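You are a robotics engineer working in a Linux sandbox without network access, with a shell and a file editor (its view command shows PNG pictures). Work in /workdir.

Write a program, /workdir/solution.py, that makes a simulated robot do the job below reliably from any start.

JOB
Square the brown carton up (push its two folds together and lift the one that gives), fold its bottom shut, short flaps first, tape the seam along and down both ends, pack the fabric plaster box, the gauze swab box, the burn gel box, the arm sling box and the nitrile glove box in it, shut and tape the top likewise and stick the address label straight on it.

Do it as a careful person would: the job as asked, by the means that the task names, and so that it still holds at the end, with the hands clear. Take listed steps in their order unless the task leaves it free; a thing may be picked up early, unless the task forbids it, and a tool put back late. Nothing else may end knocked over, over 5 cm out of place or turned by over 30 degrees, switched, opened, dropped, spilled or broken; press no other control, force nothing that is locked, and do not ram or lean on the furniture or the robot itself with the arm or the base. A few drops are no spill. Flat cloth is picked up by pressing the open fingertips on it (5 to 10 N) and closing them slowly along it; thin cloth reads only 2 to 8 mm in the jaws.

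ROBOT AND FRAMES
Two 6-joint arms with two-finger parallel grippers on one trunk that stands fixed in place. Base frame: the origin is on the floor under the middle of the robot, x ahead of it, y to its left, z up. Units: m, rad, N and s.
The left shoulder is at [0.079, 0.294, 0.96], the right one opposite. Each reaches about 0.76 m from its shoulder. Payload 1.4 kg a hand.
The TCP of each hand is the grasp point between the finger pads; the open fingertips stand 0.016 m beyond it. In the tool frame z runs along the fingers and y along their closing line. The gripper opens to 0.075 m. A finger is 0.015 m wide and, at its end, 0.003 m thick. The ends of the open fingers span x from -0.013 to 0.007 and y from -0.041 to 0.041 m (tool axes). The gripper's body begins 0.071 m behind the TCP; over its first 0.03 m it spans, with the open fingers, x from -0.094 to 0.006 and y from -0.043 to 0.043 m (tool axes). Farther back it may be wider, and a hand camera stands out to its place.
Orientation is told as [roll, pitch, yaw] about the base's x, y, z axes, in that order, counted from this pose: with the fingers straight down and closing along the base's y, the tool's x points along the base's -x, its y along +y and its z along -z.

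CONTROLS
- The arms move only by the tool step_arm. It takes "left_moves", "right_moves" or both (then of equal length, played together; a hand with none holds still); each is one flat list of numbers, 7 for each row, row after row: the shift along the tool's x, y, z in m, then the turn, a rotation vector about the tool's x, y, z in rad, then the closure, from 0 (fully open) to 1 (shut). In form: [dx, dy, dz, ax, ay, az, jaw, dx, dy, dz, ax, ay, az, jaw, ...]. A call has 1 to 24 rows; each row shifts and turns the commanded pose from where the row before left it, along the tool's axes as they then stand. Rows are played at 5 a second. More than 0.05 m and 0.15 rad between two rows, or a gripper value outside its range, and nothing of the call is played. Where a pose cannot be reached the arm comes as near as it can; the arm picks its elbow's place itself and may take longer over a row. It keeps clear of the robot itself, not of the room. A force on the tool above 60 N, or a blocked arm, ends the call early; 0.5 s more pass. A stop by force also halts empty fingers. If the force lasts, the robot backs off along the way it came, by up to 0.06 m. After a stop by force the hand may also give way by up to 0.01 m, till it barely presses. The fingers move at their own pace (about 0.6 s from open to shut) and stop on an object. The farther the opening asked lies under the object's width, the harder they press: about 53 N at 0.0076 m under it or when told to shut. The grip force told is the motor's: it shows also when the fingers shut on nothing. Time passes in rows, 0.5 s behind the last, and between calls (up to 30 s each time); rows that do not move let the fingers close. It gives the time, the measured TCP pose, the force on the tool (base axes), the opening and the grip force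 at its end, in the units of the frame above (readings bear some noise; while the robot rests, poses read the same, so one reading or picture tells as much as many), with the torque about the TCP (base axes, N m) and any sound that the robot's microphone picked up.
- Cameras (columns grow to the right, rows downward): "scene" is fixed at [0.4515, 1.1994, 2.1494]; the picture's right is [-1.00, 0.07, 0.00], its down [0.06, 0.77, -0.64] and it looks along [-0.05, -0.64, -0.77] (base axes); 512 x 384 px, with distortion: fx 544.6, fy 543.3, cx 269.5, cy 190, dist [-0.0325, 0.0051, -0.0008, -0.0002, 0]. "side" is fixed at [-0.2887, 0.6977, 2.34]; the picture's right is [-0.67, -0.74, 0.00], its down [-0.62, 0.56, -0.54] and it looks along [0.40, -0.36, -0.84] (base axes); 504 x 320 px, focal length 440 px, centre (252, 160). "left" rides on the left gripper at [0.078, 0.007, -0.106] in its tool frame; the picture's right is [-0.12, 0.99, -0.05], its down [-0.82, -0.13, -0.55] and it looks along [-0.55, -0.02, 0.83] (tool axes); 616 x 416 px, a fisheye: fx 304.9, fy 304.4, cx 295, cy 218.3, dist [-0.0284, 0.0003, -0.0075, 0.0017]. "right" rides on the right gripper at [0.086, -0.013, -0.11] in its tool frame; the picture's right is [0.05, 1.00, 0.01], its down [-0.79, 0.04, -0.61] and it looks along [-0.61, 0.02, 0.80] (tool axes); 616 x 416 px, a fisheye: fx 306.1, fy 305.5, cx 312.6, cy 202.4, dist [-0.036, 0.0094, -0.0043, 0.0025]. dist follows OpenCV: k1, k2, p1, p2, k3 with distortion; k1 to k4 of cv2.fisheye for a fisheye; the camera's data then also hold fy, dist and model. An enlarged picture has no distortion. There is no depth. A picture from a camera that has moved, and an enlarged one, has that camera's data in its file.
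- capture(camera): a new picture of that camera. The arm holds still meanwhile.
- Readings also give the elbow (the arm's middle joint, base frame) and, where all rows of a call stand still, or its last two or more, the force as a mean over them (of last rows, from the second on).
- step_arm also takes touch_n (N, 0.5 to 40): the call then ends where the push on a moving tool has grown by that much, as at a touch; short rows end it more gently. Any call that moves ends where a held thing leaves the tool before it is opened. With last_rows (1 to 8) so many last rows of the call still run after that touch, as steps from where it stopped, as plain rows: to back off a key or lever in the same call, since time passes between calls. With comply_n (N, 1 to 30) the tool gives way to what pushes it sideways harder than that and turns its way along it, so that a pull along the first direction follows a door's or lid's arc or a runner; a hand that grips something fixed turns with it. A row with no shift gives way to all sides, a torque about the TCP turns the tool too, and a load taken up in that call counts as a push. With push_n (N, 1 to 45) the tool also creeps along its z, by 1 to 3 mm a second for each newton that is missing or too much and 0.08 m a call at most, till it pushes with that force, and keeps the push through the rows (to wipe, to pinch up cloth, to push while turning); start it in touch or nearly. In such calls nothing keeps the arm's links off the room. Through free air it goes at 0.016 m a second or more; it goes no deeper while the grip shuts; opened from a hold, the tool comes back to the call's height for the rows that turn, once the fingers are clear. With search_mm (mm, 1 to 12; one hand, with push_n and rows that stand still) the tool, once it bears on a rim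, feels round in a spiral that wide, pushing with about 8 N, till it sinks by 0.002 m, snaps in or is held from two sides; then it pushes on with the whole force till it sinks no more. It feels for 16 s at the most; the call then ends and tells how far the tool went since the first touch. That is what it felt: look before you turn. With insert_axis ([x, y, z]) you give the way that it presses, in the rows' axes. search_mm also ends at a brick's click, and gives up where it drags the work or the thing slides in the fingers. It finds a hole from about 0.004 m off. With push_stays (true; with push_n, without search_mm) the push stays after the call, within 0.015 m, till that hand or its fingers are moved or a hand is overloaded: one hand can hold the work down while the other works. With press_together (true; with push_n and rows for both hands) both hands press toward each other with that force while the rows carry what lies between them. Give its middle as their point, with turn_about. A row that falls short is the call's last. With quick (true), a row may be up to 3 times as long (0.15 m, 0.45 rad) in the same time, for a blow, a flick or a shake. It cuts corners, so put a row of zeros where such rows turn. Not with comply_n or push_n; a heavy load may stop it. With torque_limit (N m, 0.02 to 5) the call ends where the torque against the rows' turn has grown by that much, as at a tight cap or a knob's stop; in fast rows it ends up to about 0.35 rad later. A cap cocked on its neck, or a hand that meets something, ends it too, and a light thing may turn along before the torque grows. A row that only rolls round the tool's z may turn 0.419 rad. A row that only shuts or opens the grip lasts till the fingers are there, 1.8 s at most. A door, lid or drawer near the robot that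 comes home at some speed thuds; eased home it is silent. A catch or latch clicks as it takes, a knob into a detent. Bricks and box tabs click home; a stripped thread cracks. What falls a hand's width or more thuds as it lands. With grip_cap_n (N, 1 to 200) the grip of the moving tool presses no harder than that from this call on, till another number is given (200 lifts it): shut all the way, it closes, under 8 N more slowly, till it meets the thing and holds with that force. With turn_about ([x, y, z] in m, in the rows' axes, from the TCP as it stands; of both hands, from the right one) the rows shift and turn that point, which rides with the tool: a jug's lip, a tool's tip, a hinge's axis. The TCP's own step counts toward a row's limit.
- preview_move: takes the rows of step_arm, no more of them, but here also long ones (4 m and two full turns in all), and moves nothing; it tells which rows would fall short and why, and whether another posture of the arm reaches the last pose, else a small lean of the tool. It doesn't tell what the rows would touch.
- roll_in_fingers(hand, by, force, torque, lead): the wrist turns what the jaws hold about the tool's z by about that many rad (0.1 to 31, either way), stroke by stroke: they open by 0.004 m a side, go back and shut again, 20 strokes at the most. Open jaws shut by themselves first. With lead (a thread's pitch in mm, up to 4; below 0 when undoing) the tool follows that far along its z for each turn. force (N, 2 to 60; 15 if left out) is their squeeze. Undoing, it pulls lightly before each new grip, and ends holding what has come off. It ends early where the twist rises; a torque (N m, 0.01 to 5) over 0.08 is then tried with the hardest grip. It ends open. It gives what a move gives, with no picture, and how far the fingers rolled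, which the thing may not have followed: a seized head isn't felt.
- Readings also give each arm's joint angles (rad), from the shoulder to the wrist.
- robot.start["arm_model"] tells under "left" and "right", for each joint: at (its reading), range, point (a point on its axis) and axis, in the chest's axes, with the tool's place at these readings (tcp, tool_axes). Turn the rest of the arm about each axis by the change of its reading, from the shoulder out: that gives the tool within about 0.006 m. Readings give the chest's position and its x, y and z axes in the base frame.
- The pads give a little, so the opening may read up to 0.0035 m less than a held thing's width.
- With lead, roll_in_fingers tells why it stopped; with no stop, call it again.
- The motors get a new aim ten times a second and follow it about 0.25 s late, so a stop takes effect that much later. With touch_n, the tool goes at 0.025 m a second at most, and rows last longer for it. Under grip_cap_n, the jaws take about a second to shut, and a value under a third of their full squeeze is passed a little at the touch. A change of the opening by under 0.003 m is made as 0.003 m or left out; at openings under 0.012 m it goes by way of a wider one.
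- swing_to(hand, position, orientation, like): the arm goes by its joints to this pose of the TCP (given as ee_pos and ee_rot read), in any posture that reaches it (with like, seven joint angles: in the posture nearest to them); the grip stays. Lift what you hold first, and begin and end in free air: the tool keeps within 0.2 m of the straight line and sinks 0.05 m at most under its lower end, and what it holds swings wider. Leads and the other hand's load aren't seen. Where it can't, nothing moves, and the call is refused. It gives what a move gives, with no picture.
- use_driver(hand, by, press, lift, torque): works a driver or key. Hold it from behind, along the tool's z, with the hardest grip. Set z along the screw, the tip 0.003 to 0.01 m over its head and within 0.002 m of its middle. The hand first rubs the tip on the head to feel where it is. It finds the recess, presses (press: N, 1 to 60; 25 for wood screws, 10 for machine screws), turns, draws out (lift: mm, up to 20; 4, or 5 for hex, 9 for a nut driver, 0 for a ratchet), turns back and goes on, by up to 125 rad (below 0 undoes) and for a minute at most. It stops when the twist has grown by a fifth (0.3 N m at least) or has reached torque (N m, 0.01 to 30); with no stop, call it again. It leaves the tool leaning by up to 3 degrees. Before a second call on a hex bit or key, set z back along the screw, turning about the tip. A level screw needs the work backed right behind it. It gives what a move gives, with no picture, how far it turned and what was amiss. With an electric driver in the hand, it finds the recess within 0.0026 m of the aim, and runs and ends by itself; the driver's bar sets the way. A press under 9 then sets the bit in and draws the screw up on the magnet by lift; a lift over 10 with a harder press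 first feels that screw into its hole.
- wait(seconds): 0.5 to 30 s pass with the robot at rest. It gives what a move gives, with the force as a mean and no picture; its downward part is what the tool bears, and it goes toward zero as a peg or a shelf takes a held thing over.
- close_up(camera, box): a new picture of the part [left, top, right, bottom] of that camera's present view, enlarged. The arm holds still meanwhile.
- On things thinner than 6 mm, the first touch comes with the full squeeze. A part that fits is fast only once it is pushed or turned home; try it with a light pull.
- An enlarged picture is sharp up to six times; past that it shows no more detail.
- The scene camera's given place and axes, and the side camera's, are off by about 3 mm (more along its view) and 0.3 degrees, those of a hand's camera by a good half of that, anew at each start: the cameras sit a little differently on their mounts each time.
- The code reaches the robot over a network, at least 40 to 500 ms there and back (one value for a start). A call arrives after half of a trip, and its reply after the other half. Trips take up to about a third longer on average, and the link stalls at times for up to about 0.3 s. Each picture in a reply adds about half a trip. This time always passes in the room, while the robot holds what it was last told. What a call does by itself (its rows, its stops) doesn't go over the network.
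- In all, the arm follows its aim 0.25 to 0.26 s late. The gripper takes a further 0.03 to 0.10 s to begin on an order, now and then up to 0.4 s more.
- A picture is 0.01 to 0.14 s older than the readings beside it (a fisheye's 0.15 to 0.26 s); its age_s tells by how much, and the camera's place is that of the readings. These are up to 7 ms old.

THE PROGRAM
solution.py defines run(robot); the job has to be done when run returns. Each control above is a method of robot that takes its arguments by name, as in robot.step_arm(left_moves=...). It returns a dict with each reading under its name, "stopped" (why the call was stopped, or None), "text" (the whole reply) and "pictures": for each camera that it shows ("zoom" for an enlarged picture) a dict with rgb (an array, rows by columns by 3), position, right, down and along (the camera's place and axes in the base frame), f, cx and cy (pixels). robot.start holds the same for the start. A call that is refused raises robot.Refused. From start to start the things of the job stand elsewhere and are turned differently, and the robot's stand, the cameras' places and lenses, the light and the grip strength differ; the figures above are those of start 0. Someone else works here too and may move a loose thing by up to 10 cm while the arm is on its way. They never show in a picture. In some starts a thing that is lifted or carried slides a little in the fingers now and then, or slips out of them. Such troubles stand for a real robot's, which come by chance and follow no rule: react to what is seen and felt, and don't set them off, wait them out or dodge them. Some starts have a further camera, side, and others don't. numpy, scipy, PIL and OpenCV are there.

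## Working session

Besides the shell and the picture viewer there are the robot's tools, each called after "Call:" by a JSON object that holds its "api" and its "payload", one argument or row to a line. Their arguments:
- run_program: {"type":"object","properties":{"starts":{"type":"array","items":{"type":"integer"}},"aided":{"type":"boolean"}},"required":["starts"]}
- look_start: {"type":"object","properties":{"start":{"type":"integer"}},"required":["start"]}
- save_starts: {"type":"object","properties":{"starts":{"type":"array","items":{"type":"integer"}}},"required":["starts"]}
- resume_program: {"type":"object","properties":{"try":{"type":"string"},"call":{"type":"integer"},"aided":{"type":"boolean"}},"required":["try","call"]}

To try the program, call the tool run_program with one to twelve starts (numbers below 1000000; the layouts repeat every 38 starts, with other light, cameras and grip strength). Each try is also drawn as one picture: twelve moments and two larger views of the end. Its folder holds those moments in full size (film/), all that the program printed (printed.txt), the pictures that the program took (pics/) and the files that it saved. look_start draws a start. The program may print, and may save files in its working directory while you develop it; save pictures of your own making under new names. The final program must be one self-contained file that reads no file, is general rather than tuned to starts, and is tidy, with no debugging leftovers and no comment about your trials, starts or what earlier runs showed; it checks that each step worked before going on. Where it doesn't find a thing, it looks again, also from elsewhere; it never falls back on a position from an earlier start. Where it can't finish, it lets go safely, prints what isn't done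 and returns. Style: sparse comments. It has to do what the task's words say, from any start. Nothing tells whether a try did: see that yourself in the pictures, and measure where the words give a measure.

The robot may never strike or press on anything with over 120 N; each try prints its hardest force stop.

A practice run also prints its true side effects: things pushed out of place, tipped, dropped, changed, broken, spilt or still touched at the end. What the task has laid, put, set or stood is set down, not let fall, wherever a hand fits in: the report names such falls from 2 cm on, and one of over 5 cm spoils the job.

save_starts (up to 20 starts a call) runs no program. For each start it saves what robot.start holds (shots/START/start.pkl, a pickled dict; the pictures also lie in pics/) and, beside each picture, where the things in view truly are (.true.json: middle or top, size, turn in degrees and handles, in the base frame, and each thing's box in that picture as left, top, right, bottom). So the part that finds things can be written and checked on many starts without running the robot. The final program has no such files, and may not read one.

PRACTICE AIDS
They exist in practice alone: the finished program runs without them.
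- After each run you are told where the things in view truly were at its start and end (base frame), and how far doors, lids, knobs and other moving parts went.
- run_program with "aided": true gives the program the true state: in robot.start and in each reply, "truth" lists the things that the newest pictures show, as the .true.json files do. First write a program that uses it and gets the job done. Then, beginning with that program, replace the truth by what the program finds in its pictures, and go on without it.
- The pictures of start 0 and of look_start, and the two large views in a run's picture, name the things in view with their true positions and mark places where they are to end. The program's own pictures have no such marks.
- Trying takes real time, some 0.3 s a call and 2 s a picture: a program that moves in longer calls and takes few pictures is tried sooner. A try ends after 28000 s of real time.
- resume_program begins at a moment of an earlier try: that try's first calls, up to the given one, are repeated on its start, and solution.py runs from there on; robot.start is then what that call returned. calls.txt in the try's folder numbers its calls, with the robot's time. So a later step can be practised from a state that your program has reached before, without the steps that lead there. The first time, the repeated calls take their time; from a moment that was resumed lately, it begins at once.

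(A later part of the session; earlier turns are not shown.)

```bash
cd /workdir; cat /tmp/dry.txt | cut -c1-200 | tail -80; pgrep -af t_dry; wc -l src/*.py
```

```text
8812 /bin/sh ./py t_dry.py range(38)
   239 src/00_base.py
   106 src/10_space.py
   265 src/20_rig.py
   133 src/30_calib.py
   123 src/35_fit.py
   174 src/40_plan.py
    55 src/42_survey.py
   179 src/45_things.py
   192 src/47_bench.py
   141 src/50_handling.py
   101 src/55_square.py
   215 src/60_carton.py
   139 src/65_flaps.py
   169 src/70_tape.py
    35 src/75_pack.py
    83 src/80_label.py
   120 src/85_layout.py
    53 src/90_run.py
  2522 total
```

```bash
cd /workdir; cat src/00_base.py src/10_space.py src/20_rig.py
```

```text
"""Erect a carton, tape its bottom, pack five boxes, tape its top and label it."""
from dataclasses import dataclass, field, replace
from functools import cached_property
from itertools import product

import cv2
import numpy as np
from scipy import sparse
from scipy.ndimage import map_coordinates
from scipy.optimize import least_squares
from scipy.sparse.csgraph import connected_components, dijkstra
from scipy.spatial.distance import cdist
from scipy.spatial.transform import Rotation

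X, Y, Z = np.eye(3)
DOWN = np.diag([-1.0, 1.0, -1.0])
rad = np.radians


class Failed(Exception):
    """A step could not be done."""


class NoRoom(Failed):
    """No plan was found."""


class Moved(Failed):
    """A thing has been moved while the hand was on its way to it."""


# ---------------------------------------------------------------- geometry

def vec(*values):
    return np.array(values, float)


def norm(v):
    return np.sqrt(np.einsum("...i,...i", v, v))


def unit(v):
    return np.asarray(v, float) / np.maximum(norm(v), 1e-12)[..., None]


def wrap(angle, period=2 * np.pi):
    return (angle + period / 2) % period - period / 2


def skew(v):
    return np.cross(np.eye(3), np.asarray(v, float)[..., None, :])


def turn(axis, angle):
    k = skew(axis)
    angle = np.asarray(angle, float)[..., None, None]
    return np.eye(3) + np.sin(angle) * k + (1 - np.cos(angle)) * (k @ k)


def exp(rotvec):
    return Rotation.from_rotvec(rotvec).as_matrix()


def log(matrix):
    return Rotation.from_matrix(matrix).as_rotvec()


def aim(z, x):
    """Axes with the given z, and x as near the given one as can be."""
    z = unit(z)
    x = unit(x - z * np.dot(x, z))
    return np.column_stack([x, np.cross(z, x), z])


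def pose(position=(0, 0, 0), axes=np.eye(3)):
    position, axes = np.asarray(position, float), np.asarray(axes)
    T = np.zeros(np.broadcast_shapes(position.shape[:-1], axes.shape[:-2]) + (4, 4))
    T[..., :3, :3], T[..., :3, 3], T[..., 3, 3] = axes, position, 1
    return T


def inv(T):
    return np.linalg.inv(T)


def at(T, points):
    return np.asarray(points, float) @ T[:3, :3].T + T[:3, 3]


def shifted(T, by):
    return pose(by) @ T


def turned(T, point, axis, angle):
    return pose(point, turn(axis, angle)) @ pose(-point) @ T


def yaw_of(v):
    return np.arctan2(v[1], v[0])


def apart(A, B):
    return norm(B[:3, 3] - A[:3, 3]), norm(log(A[:3, :3].T @ B[:3, :3]))


def between(A, B, share):
    share = np.asarray(share, float)[..., None]
    return pose(A[:3, 3] + share * (B[:3, 3] - A[:3, 3]), A[:3, :3] @ exp(share * log(A[:3, :3].T @ B[:3, :3])))


# ---------------------------------------------------------------- cameras

class View:
    """A picture with its lens, its camera's pose and the doubt in it, its colour cast, and the arms as they then stood."""

    def __init__(self, name, data):
        self.name, self.rgb = name, np.asarray(data["rgb"], np.uint8)
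        self.f = vec(data["f"], data.get("fy", data["f"]))
        self.c = vec(data["cx"], data["cy"])
        self.model, self.dist = data.get("model"), data.get("dist")
        self.size = vec(*self.rgb.shape[1::-1])
        u, _, v = np.linalg.svd(np.column_stack([data["right"], data["down"], data["along"]]))
        self.told = self.T = pose(data["position"], u @ v)
        self.cast, self.arms = np.zeros(3), []
        self.sway = 0.004 if name in ("left", "right") else 0.0004

    @cached_property
    def tones(self):
        """Brightness, red against green and blue against green, as logarithms."""
        logs = np.log(cv2.GaussianBlur(self.rgb.astype(np.float32), (0, 0), 0.7) + 10)
        return logs @ np.float32([(1 / 3, 1, 0), (1 / 3, -1, -1), (1 / 3, 0, 1)])

    def tones_at(self, pixels):
        grid = np.float32(pixels).reshape(len(pixels), -1, 2)
        tones = cv2.remap(self.tones, grid, None, cv2.INTER_LINEAR, borderMode=cv2.BORDER_REPLICATE)
        return tones.reshape(pixels.shape[:-1] + (3,)) - np.float32(self.cast)

    def _stretch(self, angle):
        return np.polyval(np.r_[self.dist[3::-1], 1], angle * angle)

    def pixels(self, points):
        v = (np.asarray(points, float) - self.T[:3, 3]) @ self.T[:3, :3]
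        if self.model == "fisheye":
            angle = np.minimum(np.arctan2(norm(v[..., :2]), v[..., 2]), 1.5)
            xy = unit(v[..., :2]) * (angle * self._stretch(angle))[..., None]
        else:
            xy = v[..., :2] / np.maximum(v[..., 2:], 1e-3)
            if self.model:
                k1, k2, p1, p2, k3 = self.dist
                r2 = np.minimum(norm(xy) ** 2, 2)[..., None]
                xy = xy * (1 + r2 * (k1 + r2 * (k2 + r2 * k3)) + 2 * xy @ vec(p2, p1)[:, None]) + r2 * vec(p2, p1)
        return xy * self.f + self.c

    def own_rays(self, pixels):
        xy = (np.asarray(pixels, float).reshape(-1, 2) - self.c) / self.f
        if self.model == "fisheye":
            angle = norm(xy)
            for _ in range(8):
                angle = norm(xy) / self._stretch(np.minimum(angle, 1.5))
            return np.column_stack([unit(xy) * np.sin(angle)[:, None], np.cos(angle)])
        if self.model:
            xy = cv2.undistortPoints(xy[:, None], np.eye(3), np.asarray(self.dist, float))[:, 0]
        return unit(np.column_stack([xy, np.ones(len(xy))]))

    def shows(self, pixels, border=2):
        inside = np.all((pixels >= border) & (pixels <= self.size - 1 - border), axis=-1)
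        if self.model == "fisheye":
            inside &= norm((pixels - self.c) / self.f) < 0.98
        return inside

    def sees(self, points, hiders=()):
        eye = self.T[:3, 3]
        seen = self.shows(self.pixels(points)) & ((points - eye) @ self.T[:3, 2] > 0.04)
        for hider in [*hiders, *self.arms]:
            seen[seen] = ~hider.hides(eye, points[seen])
        return seen


# ---------------------------------------------------------------- arm model

UPPER, FORE, FORE_BEND, WRIST = 0.264, 0.25224, 0.24017, 0.074
WRIST_TO_TCP = vec(0.044, 0, 0.1663)
LOW = vec(-2.58, -1.535, 0.035, -1.535, -1.535, -2.059)
HIGH = vec(2.58, 2.059, 3.054, 1.535, 1.535, 2.059)
USUAL = vec(0, 0.2, 1.7, 1.24, 0, 0)
STIFFNESS = vec(80, 80, 80, 10, 10, 10)
STICTION = vec(0.005, 0.016, 0.014, 0.010, 0.0075, 0.009)
FLEX = vec(0.001, 0.001, 0.001, 0.011, 0.015, 0.015)


class Arm:
    """Kinematics of one arm; all methods take stacks of poses or joint angles."""

    def __init__(self, base):
        self.base = base

    def links(self, q):
        """Frames at shoulder, elbow, first and second wrist joint, the roll joint and the TCP."""
        q = np.moveaxis(np.asarray(q, float), -1, 0)
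        shoulder = pose(self.base, turn(Z, q[0])) @ pose((0.02, 0, 0), turn(Y, q[1]))
        elbow = shoulder @ pose((0, 0, UPPER), turn(Y, q[2]))
        pitch = elbow @ pose((-0.06, 0, 0.245), turn(Y, q[3]))
        swing = pitch @ pose((0, 0, WRIST), turn(X, q[4]))
        roll = swing @ pose(axes=turn(Z, q[5]))
        return shoulder, elbow, pitch, swing, roll, roll @ pose(WRIST_TO_TCP)

    def tool(self, q):
        return self.links(q)[-1]

    def joints(self, T):
        """Joint angles for tool poses, and their least distance from a limit."""
        w = T[..., :3, 3] - T[..., :3, :3] @ WRIST_TO_TCP - self.base
        q1 = np.arctan2(w[..., 1], w[..., 0])
        M = turn(Z, -q1) @ T[..., :3, :3]
        pitch = wrap(np.arctan2(M[..., 0, 2], M[..., 2, 2]) - 2.4) + 2.4
        x = norm(w[..., :2]) - 0.02 - WRIST * np.sin(pitch)
        z = w[..., 2] - WRIST * np.cos(pitch)
        reach = np.hypot(x, z)
        bend = np.arccos(np.clip((reach ** 2 - UPPER ** 2 - FORE ** 2) / (2 * UPPER * FORE), -1, 1))
        q2 = np.arctan2(x, z) - np.arctan2(FORE * np.sin(bend), UPPER + FORE * np.cos(bend))
        q3 = bend + FORE_BEND
        q = np.stack([q1, q2, q3, pitch - q2 - q3, np.arcsin(np.clip(-M[..., 1, 2], -1, 1)),
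                      np.arctan2(M[..., 1, 0], M[..., 1, 1])], axis=-1)
        return q, np.minimum(np.minimum(q - LOW, HIGH - q).min(axis=-1), (UPPER + FORE - reach) * 10)

    def torques(self, q, point, force):
        """Joint torques of a force at a point given in tool axes."""
        *frames, tcp = self.links(q)
        axes = [Z] + [F[:3, k] for F, k in zip(frames, (1, 1, 1, 0, 2))]
        places = [self.base] + [F[:3, 3] for F in frames]
        return np.sum(np.cross(at(tcp, point) - places, force) * axes, axis=1)

    def own_weight(self, q):
        """Rough joint torques of the arm's own weight."""
        _, elbow, pitch, _, _, tcp = self.links(q)
        masses = ((1.2, elbow[:3, 3], 2), (1.37, pitch[:3, 3], 3), (0.5, at(pitch, (-0.05, 0, 0.11)), 4),
                  (0.55, at(tcp, (-0.044, 0, -0.09)), 6))
        return sum(self.torques(q, at(inv(tcp), place), -9.81 * mass * Z) * (np.arange(6) < joints)
                   for mass, place, joints in masses)


# ---------------------------------------------------------------- clearance

@dataclass
class Block:
    """A box-shaped obstacle; a contact that is meant is allowed for by slack."""
    T: np.ndarray
    size: np.ndarray
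    slack: float = 0.0

    def distance(self, points):
        d = np.abs((points - self.T[:3, 3]) @ self.T[:3, :3]) - np.asarray(self.size) / 2
        return norm(np.maximum(d, 0)) + np.minimum(d.max(axis=-1), 0) + self.slack

    @property
    def corners(self):
        return at(self.T, np.array(list(product((-0.5, 0.5), repeat=3))) * self.size)

    def edges(self):
        """Points on the edges, each with the edge's direction."""
        points = np.array(list(product(np.linspace(-0.42, 0.42, 7), (-0.5, 0.5), (-0.5, 0.5))))
        return np.vstack([np.c_[at(self.T, np.roll(points, k, axis=1) * self.size), np.tile(self.T[:3, k], (len(points), 1))]
                          for k in range(3) if self.size[k] > 0.005])

    def hides(self, eye, points):
        half = np.maximum(np.asarray(self.size) / 2 - self.slack - 0.0004, 0)
        start, way = (eye - self.T[:3, 3]) @ self.T[:3, :3], (points - eye) @ self.T[:3, :3] + 1e-12
        middle, reach = -start / way, half / np.abs(way)
        return (middle - reach).max(axis=-1).clip(0) < (middle + reach).min(axis=-1).clip(None, 1)


class Drum(Block):
    """A cylinder about the z axis."""

    def distance(self, points):
        own = (points - self.T[:3, 3]) @ self.T[:3, :3]
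        d = np.stack([norm(own[..., :2]), np.abs(own[..., 2])], axis=-1) - self.size[1:] / 2
        return norm(np.maximum(d, 0)) + np.minimum(d.max(axis=-1), 0) + self.slack

    def edges(self):
        axes = turn(Z, np.linspace(0, 2 * np.pi, int(8 + 300 * self.size[0]), endpoint=False))
        return np.vstack([np.c_[at(self.T, (axes @ X + end * Z) * self.size / 2), axes @ Y @ self.T[:3, :3].T] for end in (-1, 1)])

    def hides(self, eye, points):
        back = points[..., None, :] + np.geomspace(0.002, 0.16, 14)[:, None] * unit(eye - points)[..., None, :]
        return self.distance(back).min(axis=-1) < -0.0004


@dataclass
class Cluster:
    """An obstacle made of balls, each as x, y, z and radius."""
    balls: np.ndarray

    def distance(self, points):
        return (cdist(points.reshape(-1, 3), self.balls[:, :3]) - self.balls[:, 3]).min(axis=1).reshape(points.shape[:-1])

    def hides(self, eye, points):
        rays, balls = points.reshape(-1, 3) - eye, self.balls[:, :3] - eye
        along = np.float32(unit(rays)) @ np.float32(balls).T
        grazing = np.sqrt(np.maximum(norm(balls) ** 2 - (self.balls[:, 3] + 0.005) ** 2, 0.03 ** 2))
        met = (along > np.float32(grazing)) & (along < np.float32(norm(rays))[:, None])
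        return met.any(axis=1).reshape(points.shape[:-1])


def string(start, end, radius, count):
    return np.linspace(vec(*start, radius), vec(*end, radius), count)


def placed(T, balls):
    centres = balls[:, :3] @ T[..., :3, :3].mT + T[..., None, :3, 3]
    return np.concatenate([centres, np.broadcast_to(balls[:, 3:], centres.shape[:-1] + (1,))], axis=-1)


# z, thickness and the x of the back edge
SECTIONS = ((0.0145, 0.003, -0.008), (0.009, 0.004, -0.014), (0.003, 0.005, -0.019), (-0.004, 0.007, -0.025),
            (-0.012, 0.011, -0.032), (-0.022, 0.015, -0.039), (-0.033, 0.019, -0.05), (-0.046, 0.023, -0.072),
            (-0.06, 0.026, -0.098))
FINGER = np.vstack([string((back + t / 2, t / 2, z), (0.007 - t / 2, t / 2, z), t / 2, 4) for z, t, back in SECTIONS])
PALM = np.vstack([string((-0.088, y, -0.083), (-0.005, y, -0.083), 0.015, 5) for y in (-0.033, 0, 0.033)]
                 + [string((-0.044, 0, -0.11), (-0.044, 0, -0.18), 0.036, 3),
                    string((0.005, 0, -0.128), (0.065, 0, -0.122), 0.012, 4), [(0.087, 0, -0.118, 0.026)]])
LIMBS = (string((0, 0, 0.09), (0, 0, UPPER), 0.048, 4), string((-0.055, 0, 0.05), (-0.06, 0, 0.245), 0.042, 5),
         np.vstack([string((-0.04, 0, WRIST), (-0.075, 0, WRIST), 0.036, 2), [(-0.055, 0, 0.03, 0.036)]]))


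def tool_balls(gap):
    finger = FINGER + (0, gap / 2, 0, 0)
    return np.vstack([finger, finger * (1, -1, 1, 1), PALM])


def clearance(balls, obstacles, enough=0.05):
    """Least distance between each set of balls and the obstacles."""
    least = np.full(len(balls), enough)
    leaders = np.arange(balls.shape[1]) // 6 * 6
    reach = np.maximum.reduceat(norm(balls[..., :3] - balls[:, leaders, :3]) + balls[..., 3], leaders[::6], axis=1)
    for obstacle in obstacles:
        near = obstacle.distance(balls[:, ::6, :3]) - reach < least[:, None]
        if near.any():
            sets, which = np.nonzero(near[:, leaders // 6])
            np.minimum.at(least, sets, obstacle.distance(balls[sets, which, :3]) - balls[sets, which, 3])
    return least


def eased(blocks, slack):
    return [replace(block, slack=slack) for block in blocks]


# ---------------------------------------------------------------- moving

OPEN_WIDTH = 0.075
MOST_ROWS = 24
TIP = vec(0.005, 0, 0.016)


@dataclass
class Aim:
    """A true tool pose, the opening, and the force that a point of the tool is to exert there."""
    T: np.ndarray
    gap: float = None
    push: np.ndarray = field(default_factory=lambda: np.zeros(3))
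    point: np.ndarray = field(default_factory=lambda: TIP)


class Hand(Arm):
    """An arm with its calibration, its last order and its last readings."""

    def __init__(self, name, start):
        model = start["arm_model"][name]
        super().__init__(vec(*model["point"][0][:2], model["point"][1][2]) + start["chest position"])
        self.name, self.side = name, 1 if name == "left" else -1
        self.offset, self.shift, self.flex, self.stiction = np.zeros(6), np.zeros(3), FLEX, STICTION
        self.heading, self.trim = np.zeros(6), np.zeros(6)
        self.carry()
        self.read(start)
        self.order = self.told
        self.goal = Aim(self.T, OPEN_WIDTH)
        self.lens = View(name, start["pictures"][name])
        self.mount = inv(self.told) @ self.lens.told

    def read(self, reply):
        angles = Rotation.from_euler("xyz", reply[self.name + "_ee_rot"])
        self.told = pose(reply[self.name + "_ee_pos"] + self.shift, angles.as_matrix() @ DOWN)
        self.q = self.joints(self.told)[0]
        self.gap = reply[self.name + "_gripper_width"]

    def carry(self, thing=None, hold=pose()):
        """Note what the hand holds, and the tool's pose in that thing's frame."""
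        self.thing, self.hold = thing, hold
        self.held = placed(inv(hold), thing.balls()) if thing else np.zeros((0, 4))
        self.load = (thing.mass if thing else 0.0, inv(hold)[:3, 3])

    @property
    def busy(self):
        return bool(self.thing or self.goal.push.any() or self.gap > self.goal.gap + 0.0015)

    @property
    def strain(self):
        """Joint torques from outside, as the joints' lag behind their order shows them."""
        return (self.q - self.joints(self.order)[0] + self.heading * self.stiction) * STIFFNESS

    @property
    def true_q(self):
        return self.q + self.offset + self.flex * (self.own_weight(self.q) + self.strain)

    @property
    def T(self):
        return self.tool(self.true_q)

    def balls(self, q, gap=None):
        shoulder, elbow, pitch, _, _, tcp = self.links(q)
        tool = np.vstack([tool_balls(self.gap if gap is None else gap), self.held])
        return np.concatenate([placed(T, part) for T, part in zip((tcp, shoulder, elbow, pitch), (tool, *LIMBS))], axis=-2)

    def obstacle(self, T=None, gap=None):
        balls = self.balls(self.true_q if T is None else self.joints(T)[0], gap)
        return Cluster(balls[(balls[:, 3] > 0.009) | (np.arange(len(balls)) % 3 == 0)])

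    def weight(self, q):
        return self.torques(q, self.load[1], -9.81 * self.load[0] * Z)

    def weigh(self, centre):
        """The mass that hangs at a point of the tool."""
        per_kilo = self.torques(self.q, centre, -9.81 * Z) / (STICTION * STIFFNESS)
        return per_kilo @ (self.strain / (STICTION * STIFFNESS)) / (per_kilo @ per_kilo)

    def levers(self, point):
        return np.column_stack([self.torques(self.q, point, axis) for axis in (X, Y, Z)])

    def felt(self, point=TIP):
        """The force on a point of the tool, without the load's weight."""
        trust = 1 / (STICTION * STIFFNESS)
        return np.linalg.lstsq(self.levers(point) * trust[:, None], (self.strain - self.weight(self.q)) * trust)[0]

    @property
    def miss(self):
        return at(self.goal.T, self.goal.point) - at(self.T, self.goal.point)

    def lacking(self):
        """The force that would take the tool's point to its goal."""
        levers = self.levers(self.goal.point)
        return np.linalg.solve(levers.T / STIFFNESS @ levers + np.eye(3) / 1500, self.miss)

    def orders(self, aims):
        """Poses to command so that the soft, sticky joints reach the aims."""
        out, last = [], self.joints(self.goal.T)[0]
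        for goal in aims:
            q = self.joints(goal.T)[0]
            self.heading = np.clip(self.heading + (q - last) / 0.003, -1, 1)
            outside = self.weight(q) - self.torques(q, goal.point, goal.push)
            motor = q - self.offset - self.flex * (self.own_weight(q) + outside)
            motor += self.heading * self.stiction + self.trim - outside / STIFFNESS
            out.append(self.tool(np.clip(motor, LOW + 0.004, HIGH - 0.004)))
            last = q
        return out

    def row(self, order, gap):
        step = inv(self.order) @ order
        self.order = order
        return [*step[:3, 3], *log(step[:3, :3]), np.clip(1 - gap / OPEN_WIDTH, 0, 1)]


def rows_of(start, aims, counts):
    """Aims for single rows: so many for each leg of the way."""
    out = []
    for goal, count in zip(aims, counts):
        goal = replace(goal, gap=start.gap if goal.gap is None else goal.gap)
        for share in np.arange(1, count + 1) / count:
            out.append(replace(goal, T=between(start.T, goal.T, share),
                               push=start.push + share * (goal.push - start.push)))
        start = goal
    return out


class Rig:
    """The robot, moved in true coordinates."""

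    def __init__(self, robot):
        self.robot, self.heard = robot, ""
        self.left, self.right = self.hands = [Hand(name, robot.start) for name in ("left", "right")]
        self.fixed = {name: View(name, data) for name, data in robot.start["pictures"].items()
                      if name in ("scene", "side")}
        grey = np.vstack([hand.balls(hand.q) for hand in self.hands])
        grey = grey[grey[:, 3] > 0.009, :3]
        for view in (*self.fixed.values(), self.left.lens, self.right.lens):
            if view.sees(grey).sum() > 10:
                view.cast = np.median(view.tones_at(view.pixels(grey[view.sees(grey)])), axis=0) * (0, 1, 1)

    def other(self, hand):
        return self.right if hand is self.left else self.left

    def call(self, name, **arguments):
        reply = getattr(self.robot, name)(**arguments)
        for hand in self.hands:
            if hand.name + "_ee_pos" in reply:
                hand.read(reply)
        self.heard += " " + str(reply.get("heard", ""))
        return reply

    def hears(self, sound):
        """Whether the sound came since this was last asked."""
        heard, self.heard = self.heard, ""
        return sound in heard

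    def move(self, ways, speed=0.15, spin=0.55, rest=0, **options):
        """Move hands along their lists of aims, leg by leg together."""
        ways = {hand: [a if isinstance(a, Aim) else Aim(a) for a in way] for hand, way in ways.items()}
        legs = max(map(len, ways.values()))
        counts = np.ones(legs + rest, int)
        for hand, way in ways.items():
            way += way[-1:] * (len(counts) - len(way))
            for k, (a, b) in enumerate(zip([hand.goal] + way, way)):
                far, angle = apart(a.T, b.T)
                counts[k] = max(counts[k], np.ceil(5 * max(far / speed, angle / spin, norm(b.push - a.push) / 8) - 1e-6))
        rows = {hand: rows_of(hand.goal, way, counts) for hand, way in ways.items()}
        orders = {hand: hand.orders(rows[hand]) for hand in ways}
        steps = []
        for k in range(counts.sum()):
            spans = {hand: (orders[hand][k - 1] if k else hand.order, orders[hand][k]) for hand in ways}
            parts = int(max(np.max(vec(*apart(*span)) / (0.049, 0.148)) for span in spans.values())) + 1
            steps += [{hand: (between(*spans[hand], (i + 1) / parts), rows[hand][k]) for hand in ways}
                      for i in range(parts)]
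        for first in range(0, len(steps), MOST_ROWS):
            batch = steps[first:first + MOST_ROWS]
            before = {hand: (hand.order, hand.goal) for hand in ways}
            moves = {hand.name + "_moves": [float(x) for step in batch
                                            for x in hand.row(step[hand][0], step[hand][1].gap)] for hand in ways}
            stopped = self.call("step_arm", **moves, **options)["stopped"]
            for hand in ways:
                hand.goal = batch[-1][hand][1]
            if stopped:
                self._stopped_in([before] + batch)
                raise Failed("a move was stopped: %s" % stopped)

    def _stopped_in(self, steps):
        step = min(steps, key=lambda s: sum(np.dot(apart(hand.told, s[hand][0]), (1, 0.1)) for hand in s))
        for hand in step:
            hand.order, hand.heading = hand.told, np.zeros(6)
            hand.goal = Aim(hand.T, step[hand][1].gap)

    def go(self, hand, *aims, **how):
        self.move({hand: aims}, **how)

    def lead(self, ways, most=6.0, sliding=False, speed=0.05):
        """Move against a resistance, leg by leg, making up the force that lacks; when sliding, only across the push."""
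        extra = {hand: np.zeros(3) for hand in ways}
        for aims in zip(*ways.values()):
            for hand, goal in zip(ways, aims):
                extra[hand] -= sliding * unit(goal.push) * (extra[hand] @ unit(goal.push))
                extra[hand] *= most / max(norm(extra[hand]), most)
            self.move({hand: [replace(goal, push=goal.push + extra[hand])] for hand, goal in zip(ways, aims)}, speed)
            for hand in ways:
                extra[hand] += 0.8 * hand.lacking()

    def grip(self, hand, gap, force=200):
        self.go(hand, replace(hand.goal, gap=gap), rest=3 if force == 200 else 7, grip_cap_n=force)
        return hand.gap

    def settle(self, hand, within=0.0015, point=TIP):
        """Take out what is left of the error, in free air."""
        for _ in range(3):
            if norm(at(hand.T, point) - at(hand.goal.T, point)) < within:
                break
            miss = hand.joints(hand.goal.T)[0] - hand.true_q
            short = miss * hand.heading > 0
            hand.trim += np.clip(miss, -0.05, 0.05) * (short | (np.abs(miss) > hand.stiction))
            hand.heading = np.where(~short & (np.abs(miss) > 0.003), 0.6 * np.sign(miss), hand.heading)
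            self.go(hand, hand.goal, rest=1)

    def swing(self, hand, T):
        """Go by the joints; this also makes the commanded pose known again."""
        hand.trim = np.zeros(6)
        goal = Aim(T, hand.goal.gap)
        order = hand.orders([goal])[0]
        angles = Rotation.from_matrix(order[:3, :3] @ DOWN).as_euler("xyz")
        try:
            reply = self.call("swing_to", hand=hand.name, position=(order[:3, 3] - hand.shift).tolist(),
                              orientation=angles.tolist())
        except self.robot.Refused:
            return False
        if reply["stopped"]:
            self._stopped_in([{hand: (order, goal)}])
            return False
        hand.order, hand.goal = order, goal
        return True

    def camera(self, name):
        """The named camera's lens at its present, true pose."""
        for hand in self.hands:
            hand.lens.T = hand.T @ hand.mount
        camera = self.fixed.get(name) or getattr(self, name).lens
        camera.arms = [hand.obstacle() for hand in self.hands]
        return camera

    def look(self, name, points=None):
        """A whole picture, or an enlarged one of the part that holds the points (None if out of view)."""
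        camera = self.camera(name)
        if points is None:
            view = View(name, self.call("capture", camera=name)["pictures"][name])
        else:
            pixels = camera.pixels(points)
            low, high = np.maximum(pixels.min(axis=0) - 3, 0), np.minimum(pixels.max(axis=0) + 3, camera.size)
            if np.any(high - low < 12):
                return None
            try:
                reply = self.call("close_up", camera=name, box=[int(x) for x in (*low, *high)])
            except self.robot.Refused:
                return None
            view = View(name, reply["pictures"]["zoom"])
        view.T, view.cast, view.arms = camera.T, camera.cast, camera.arms
        return view
```

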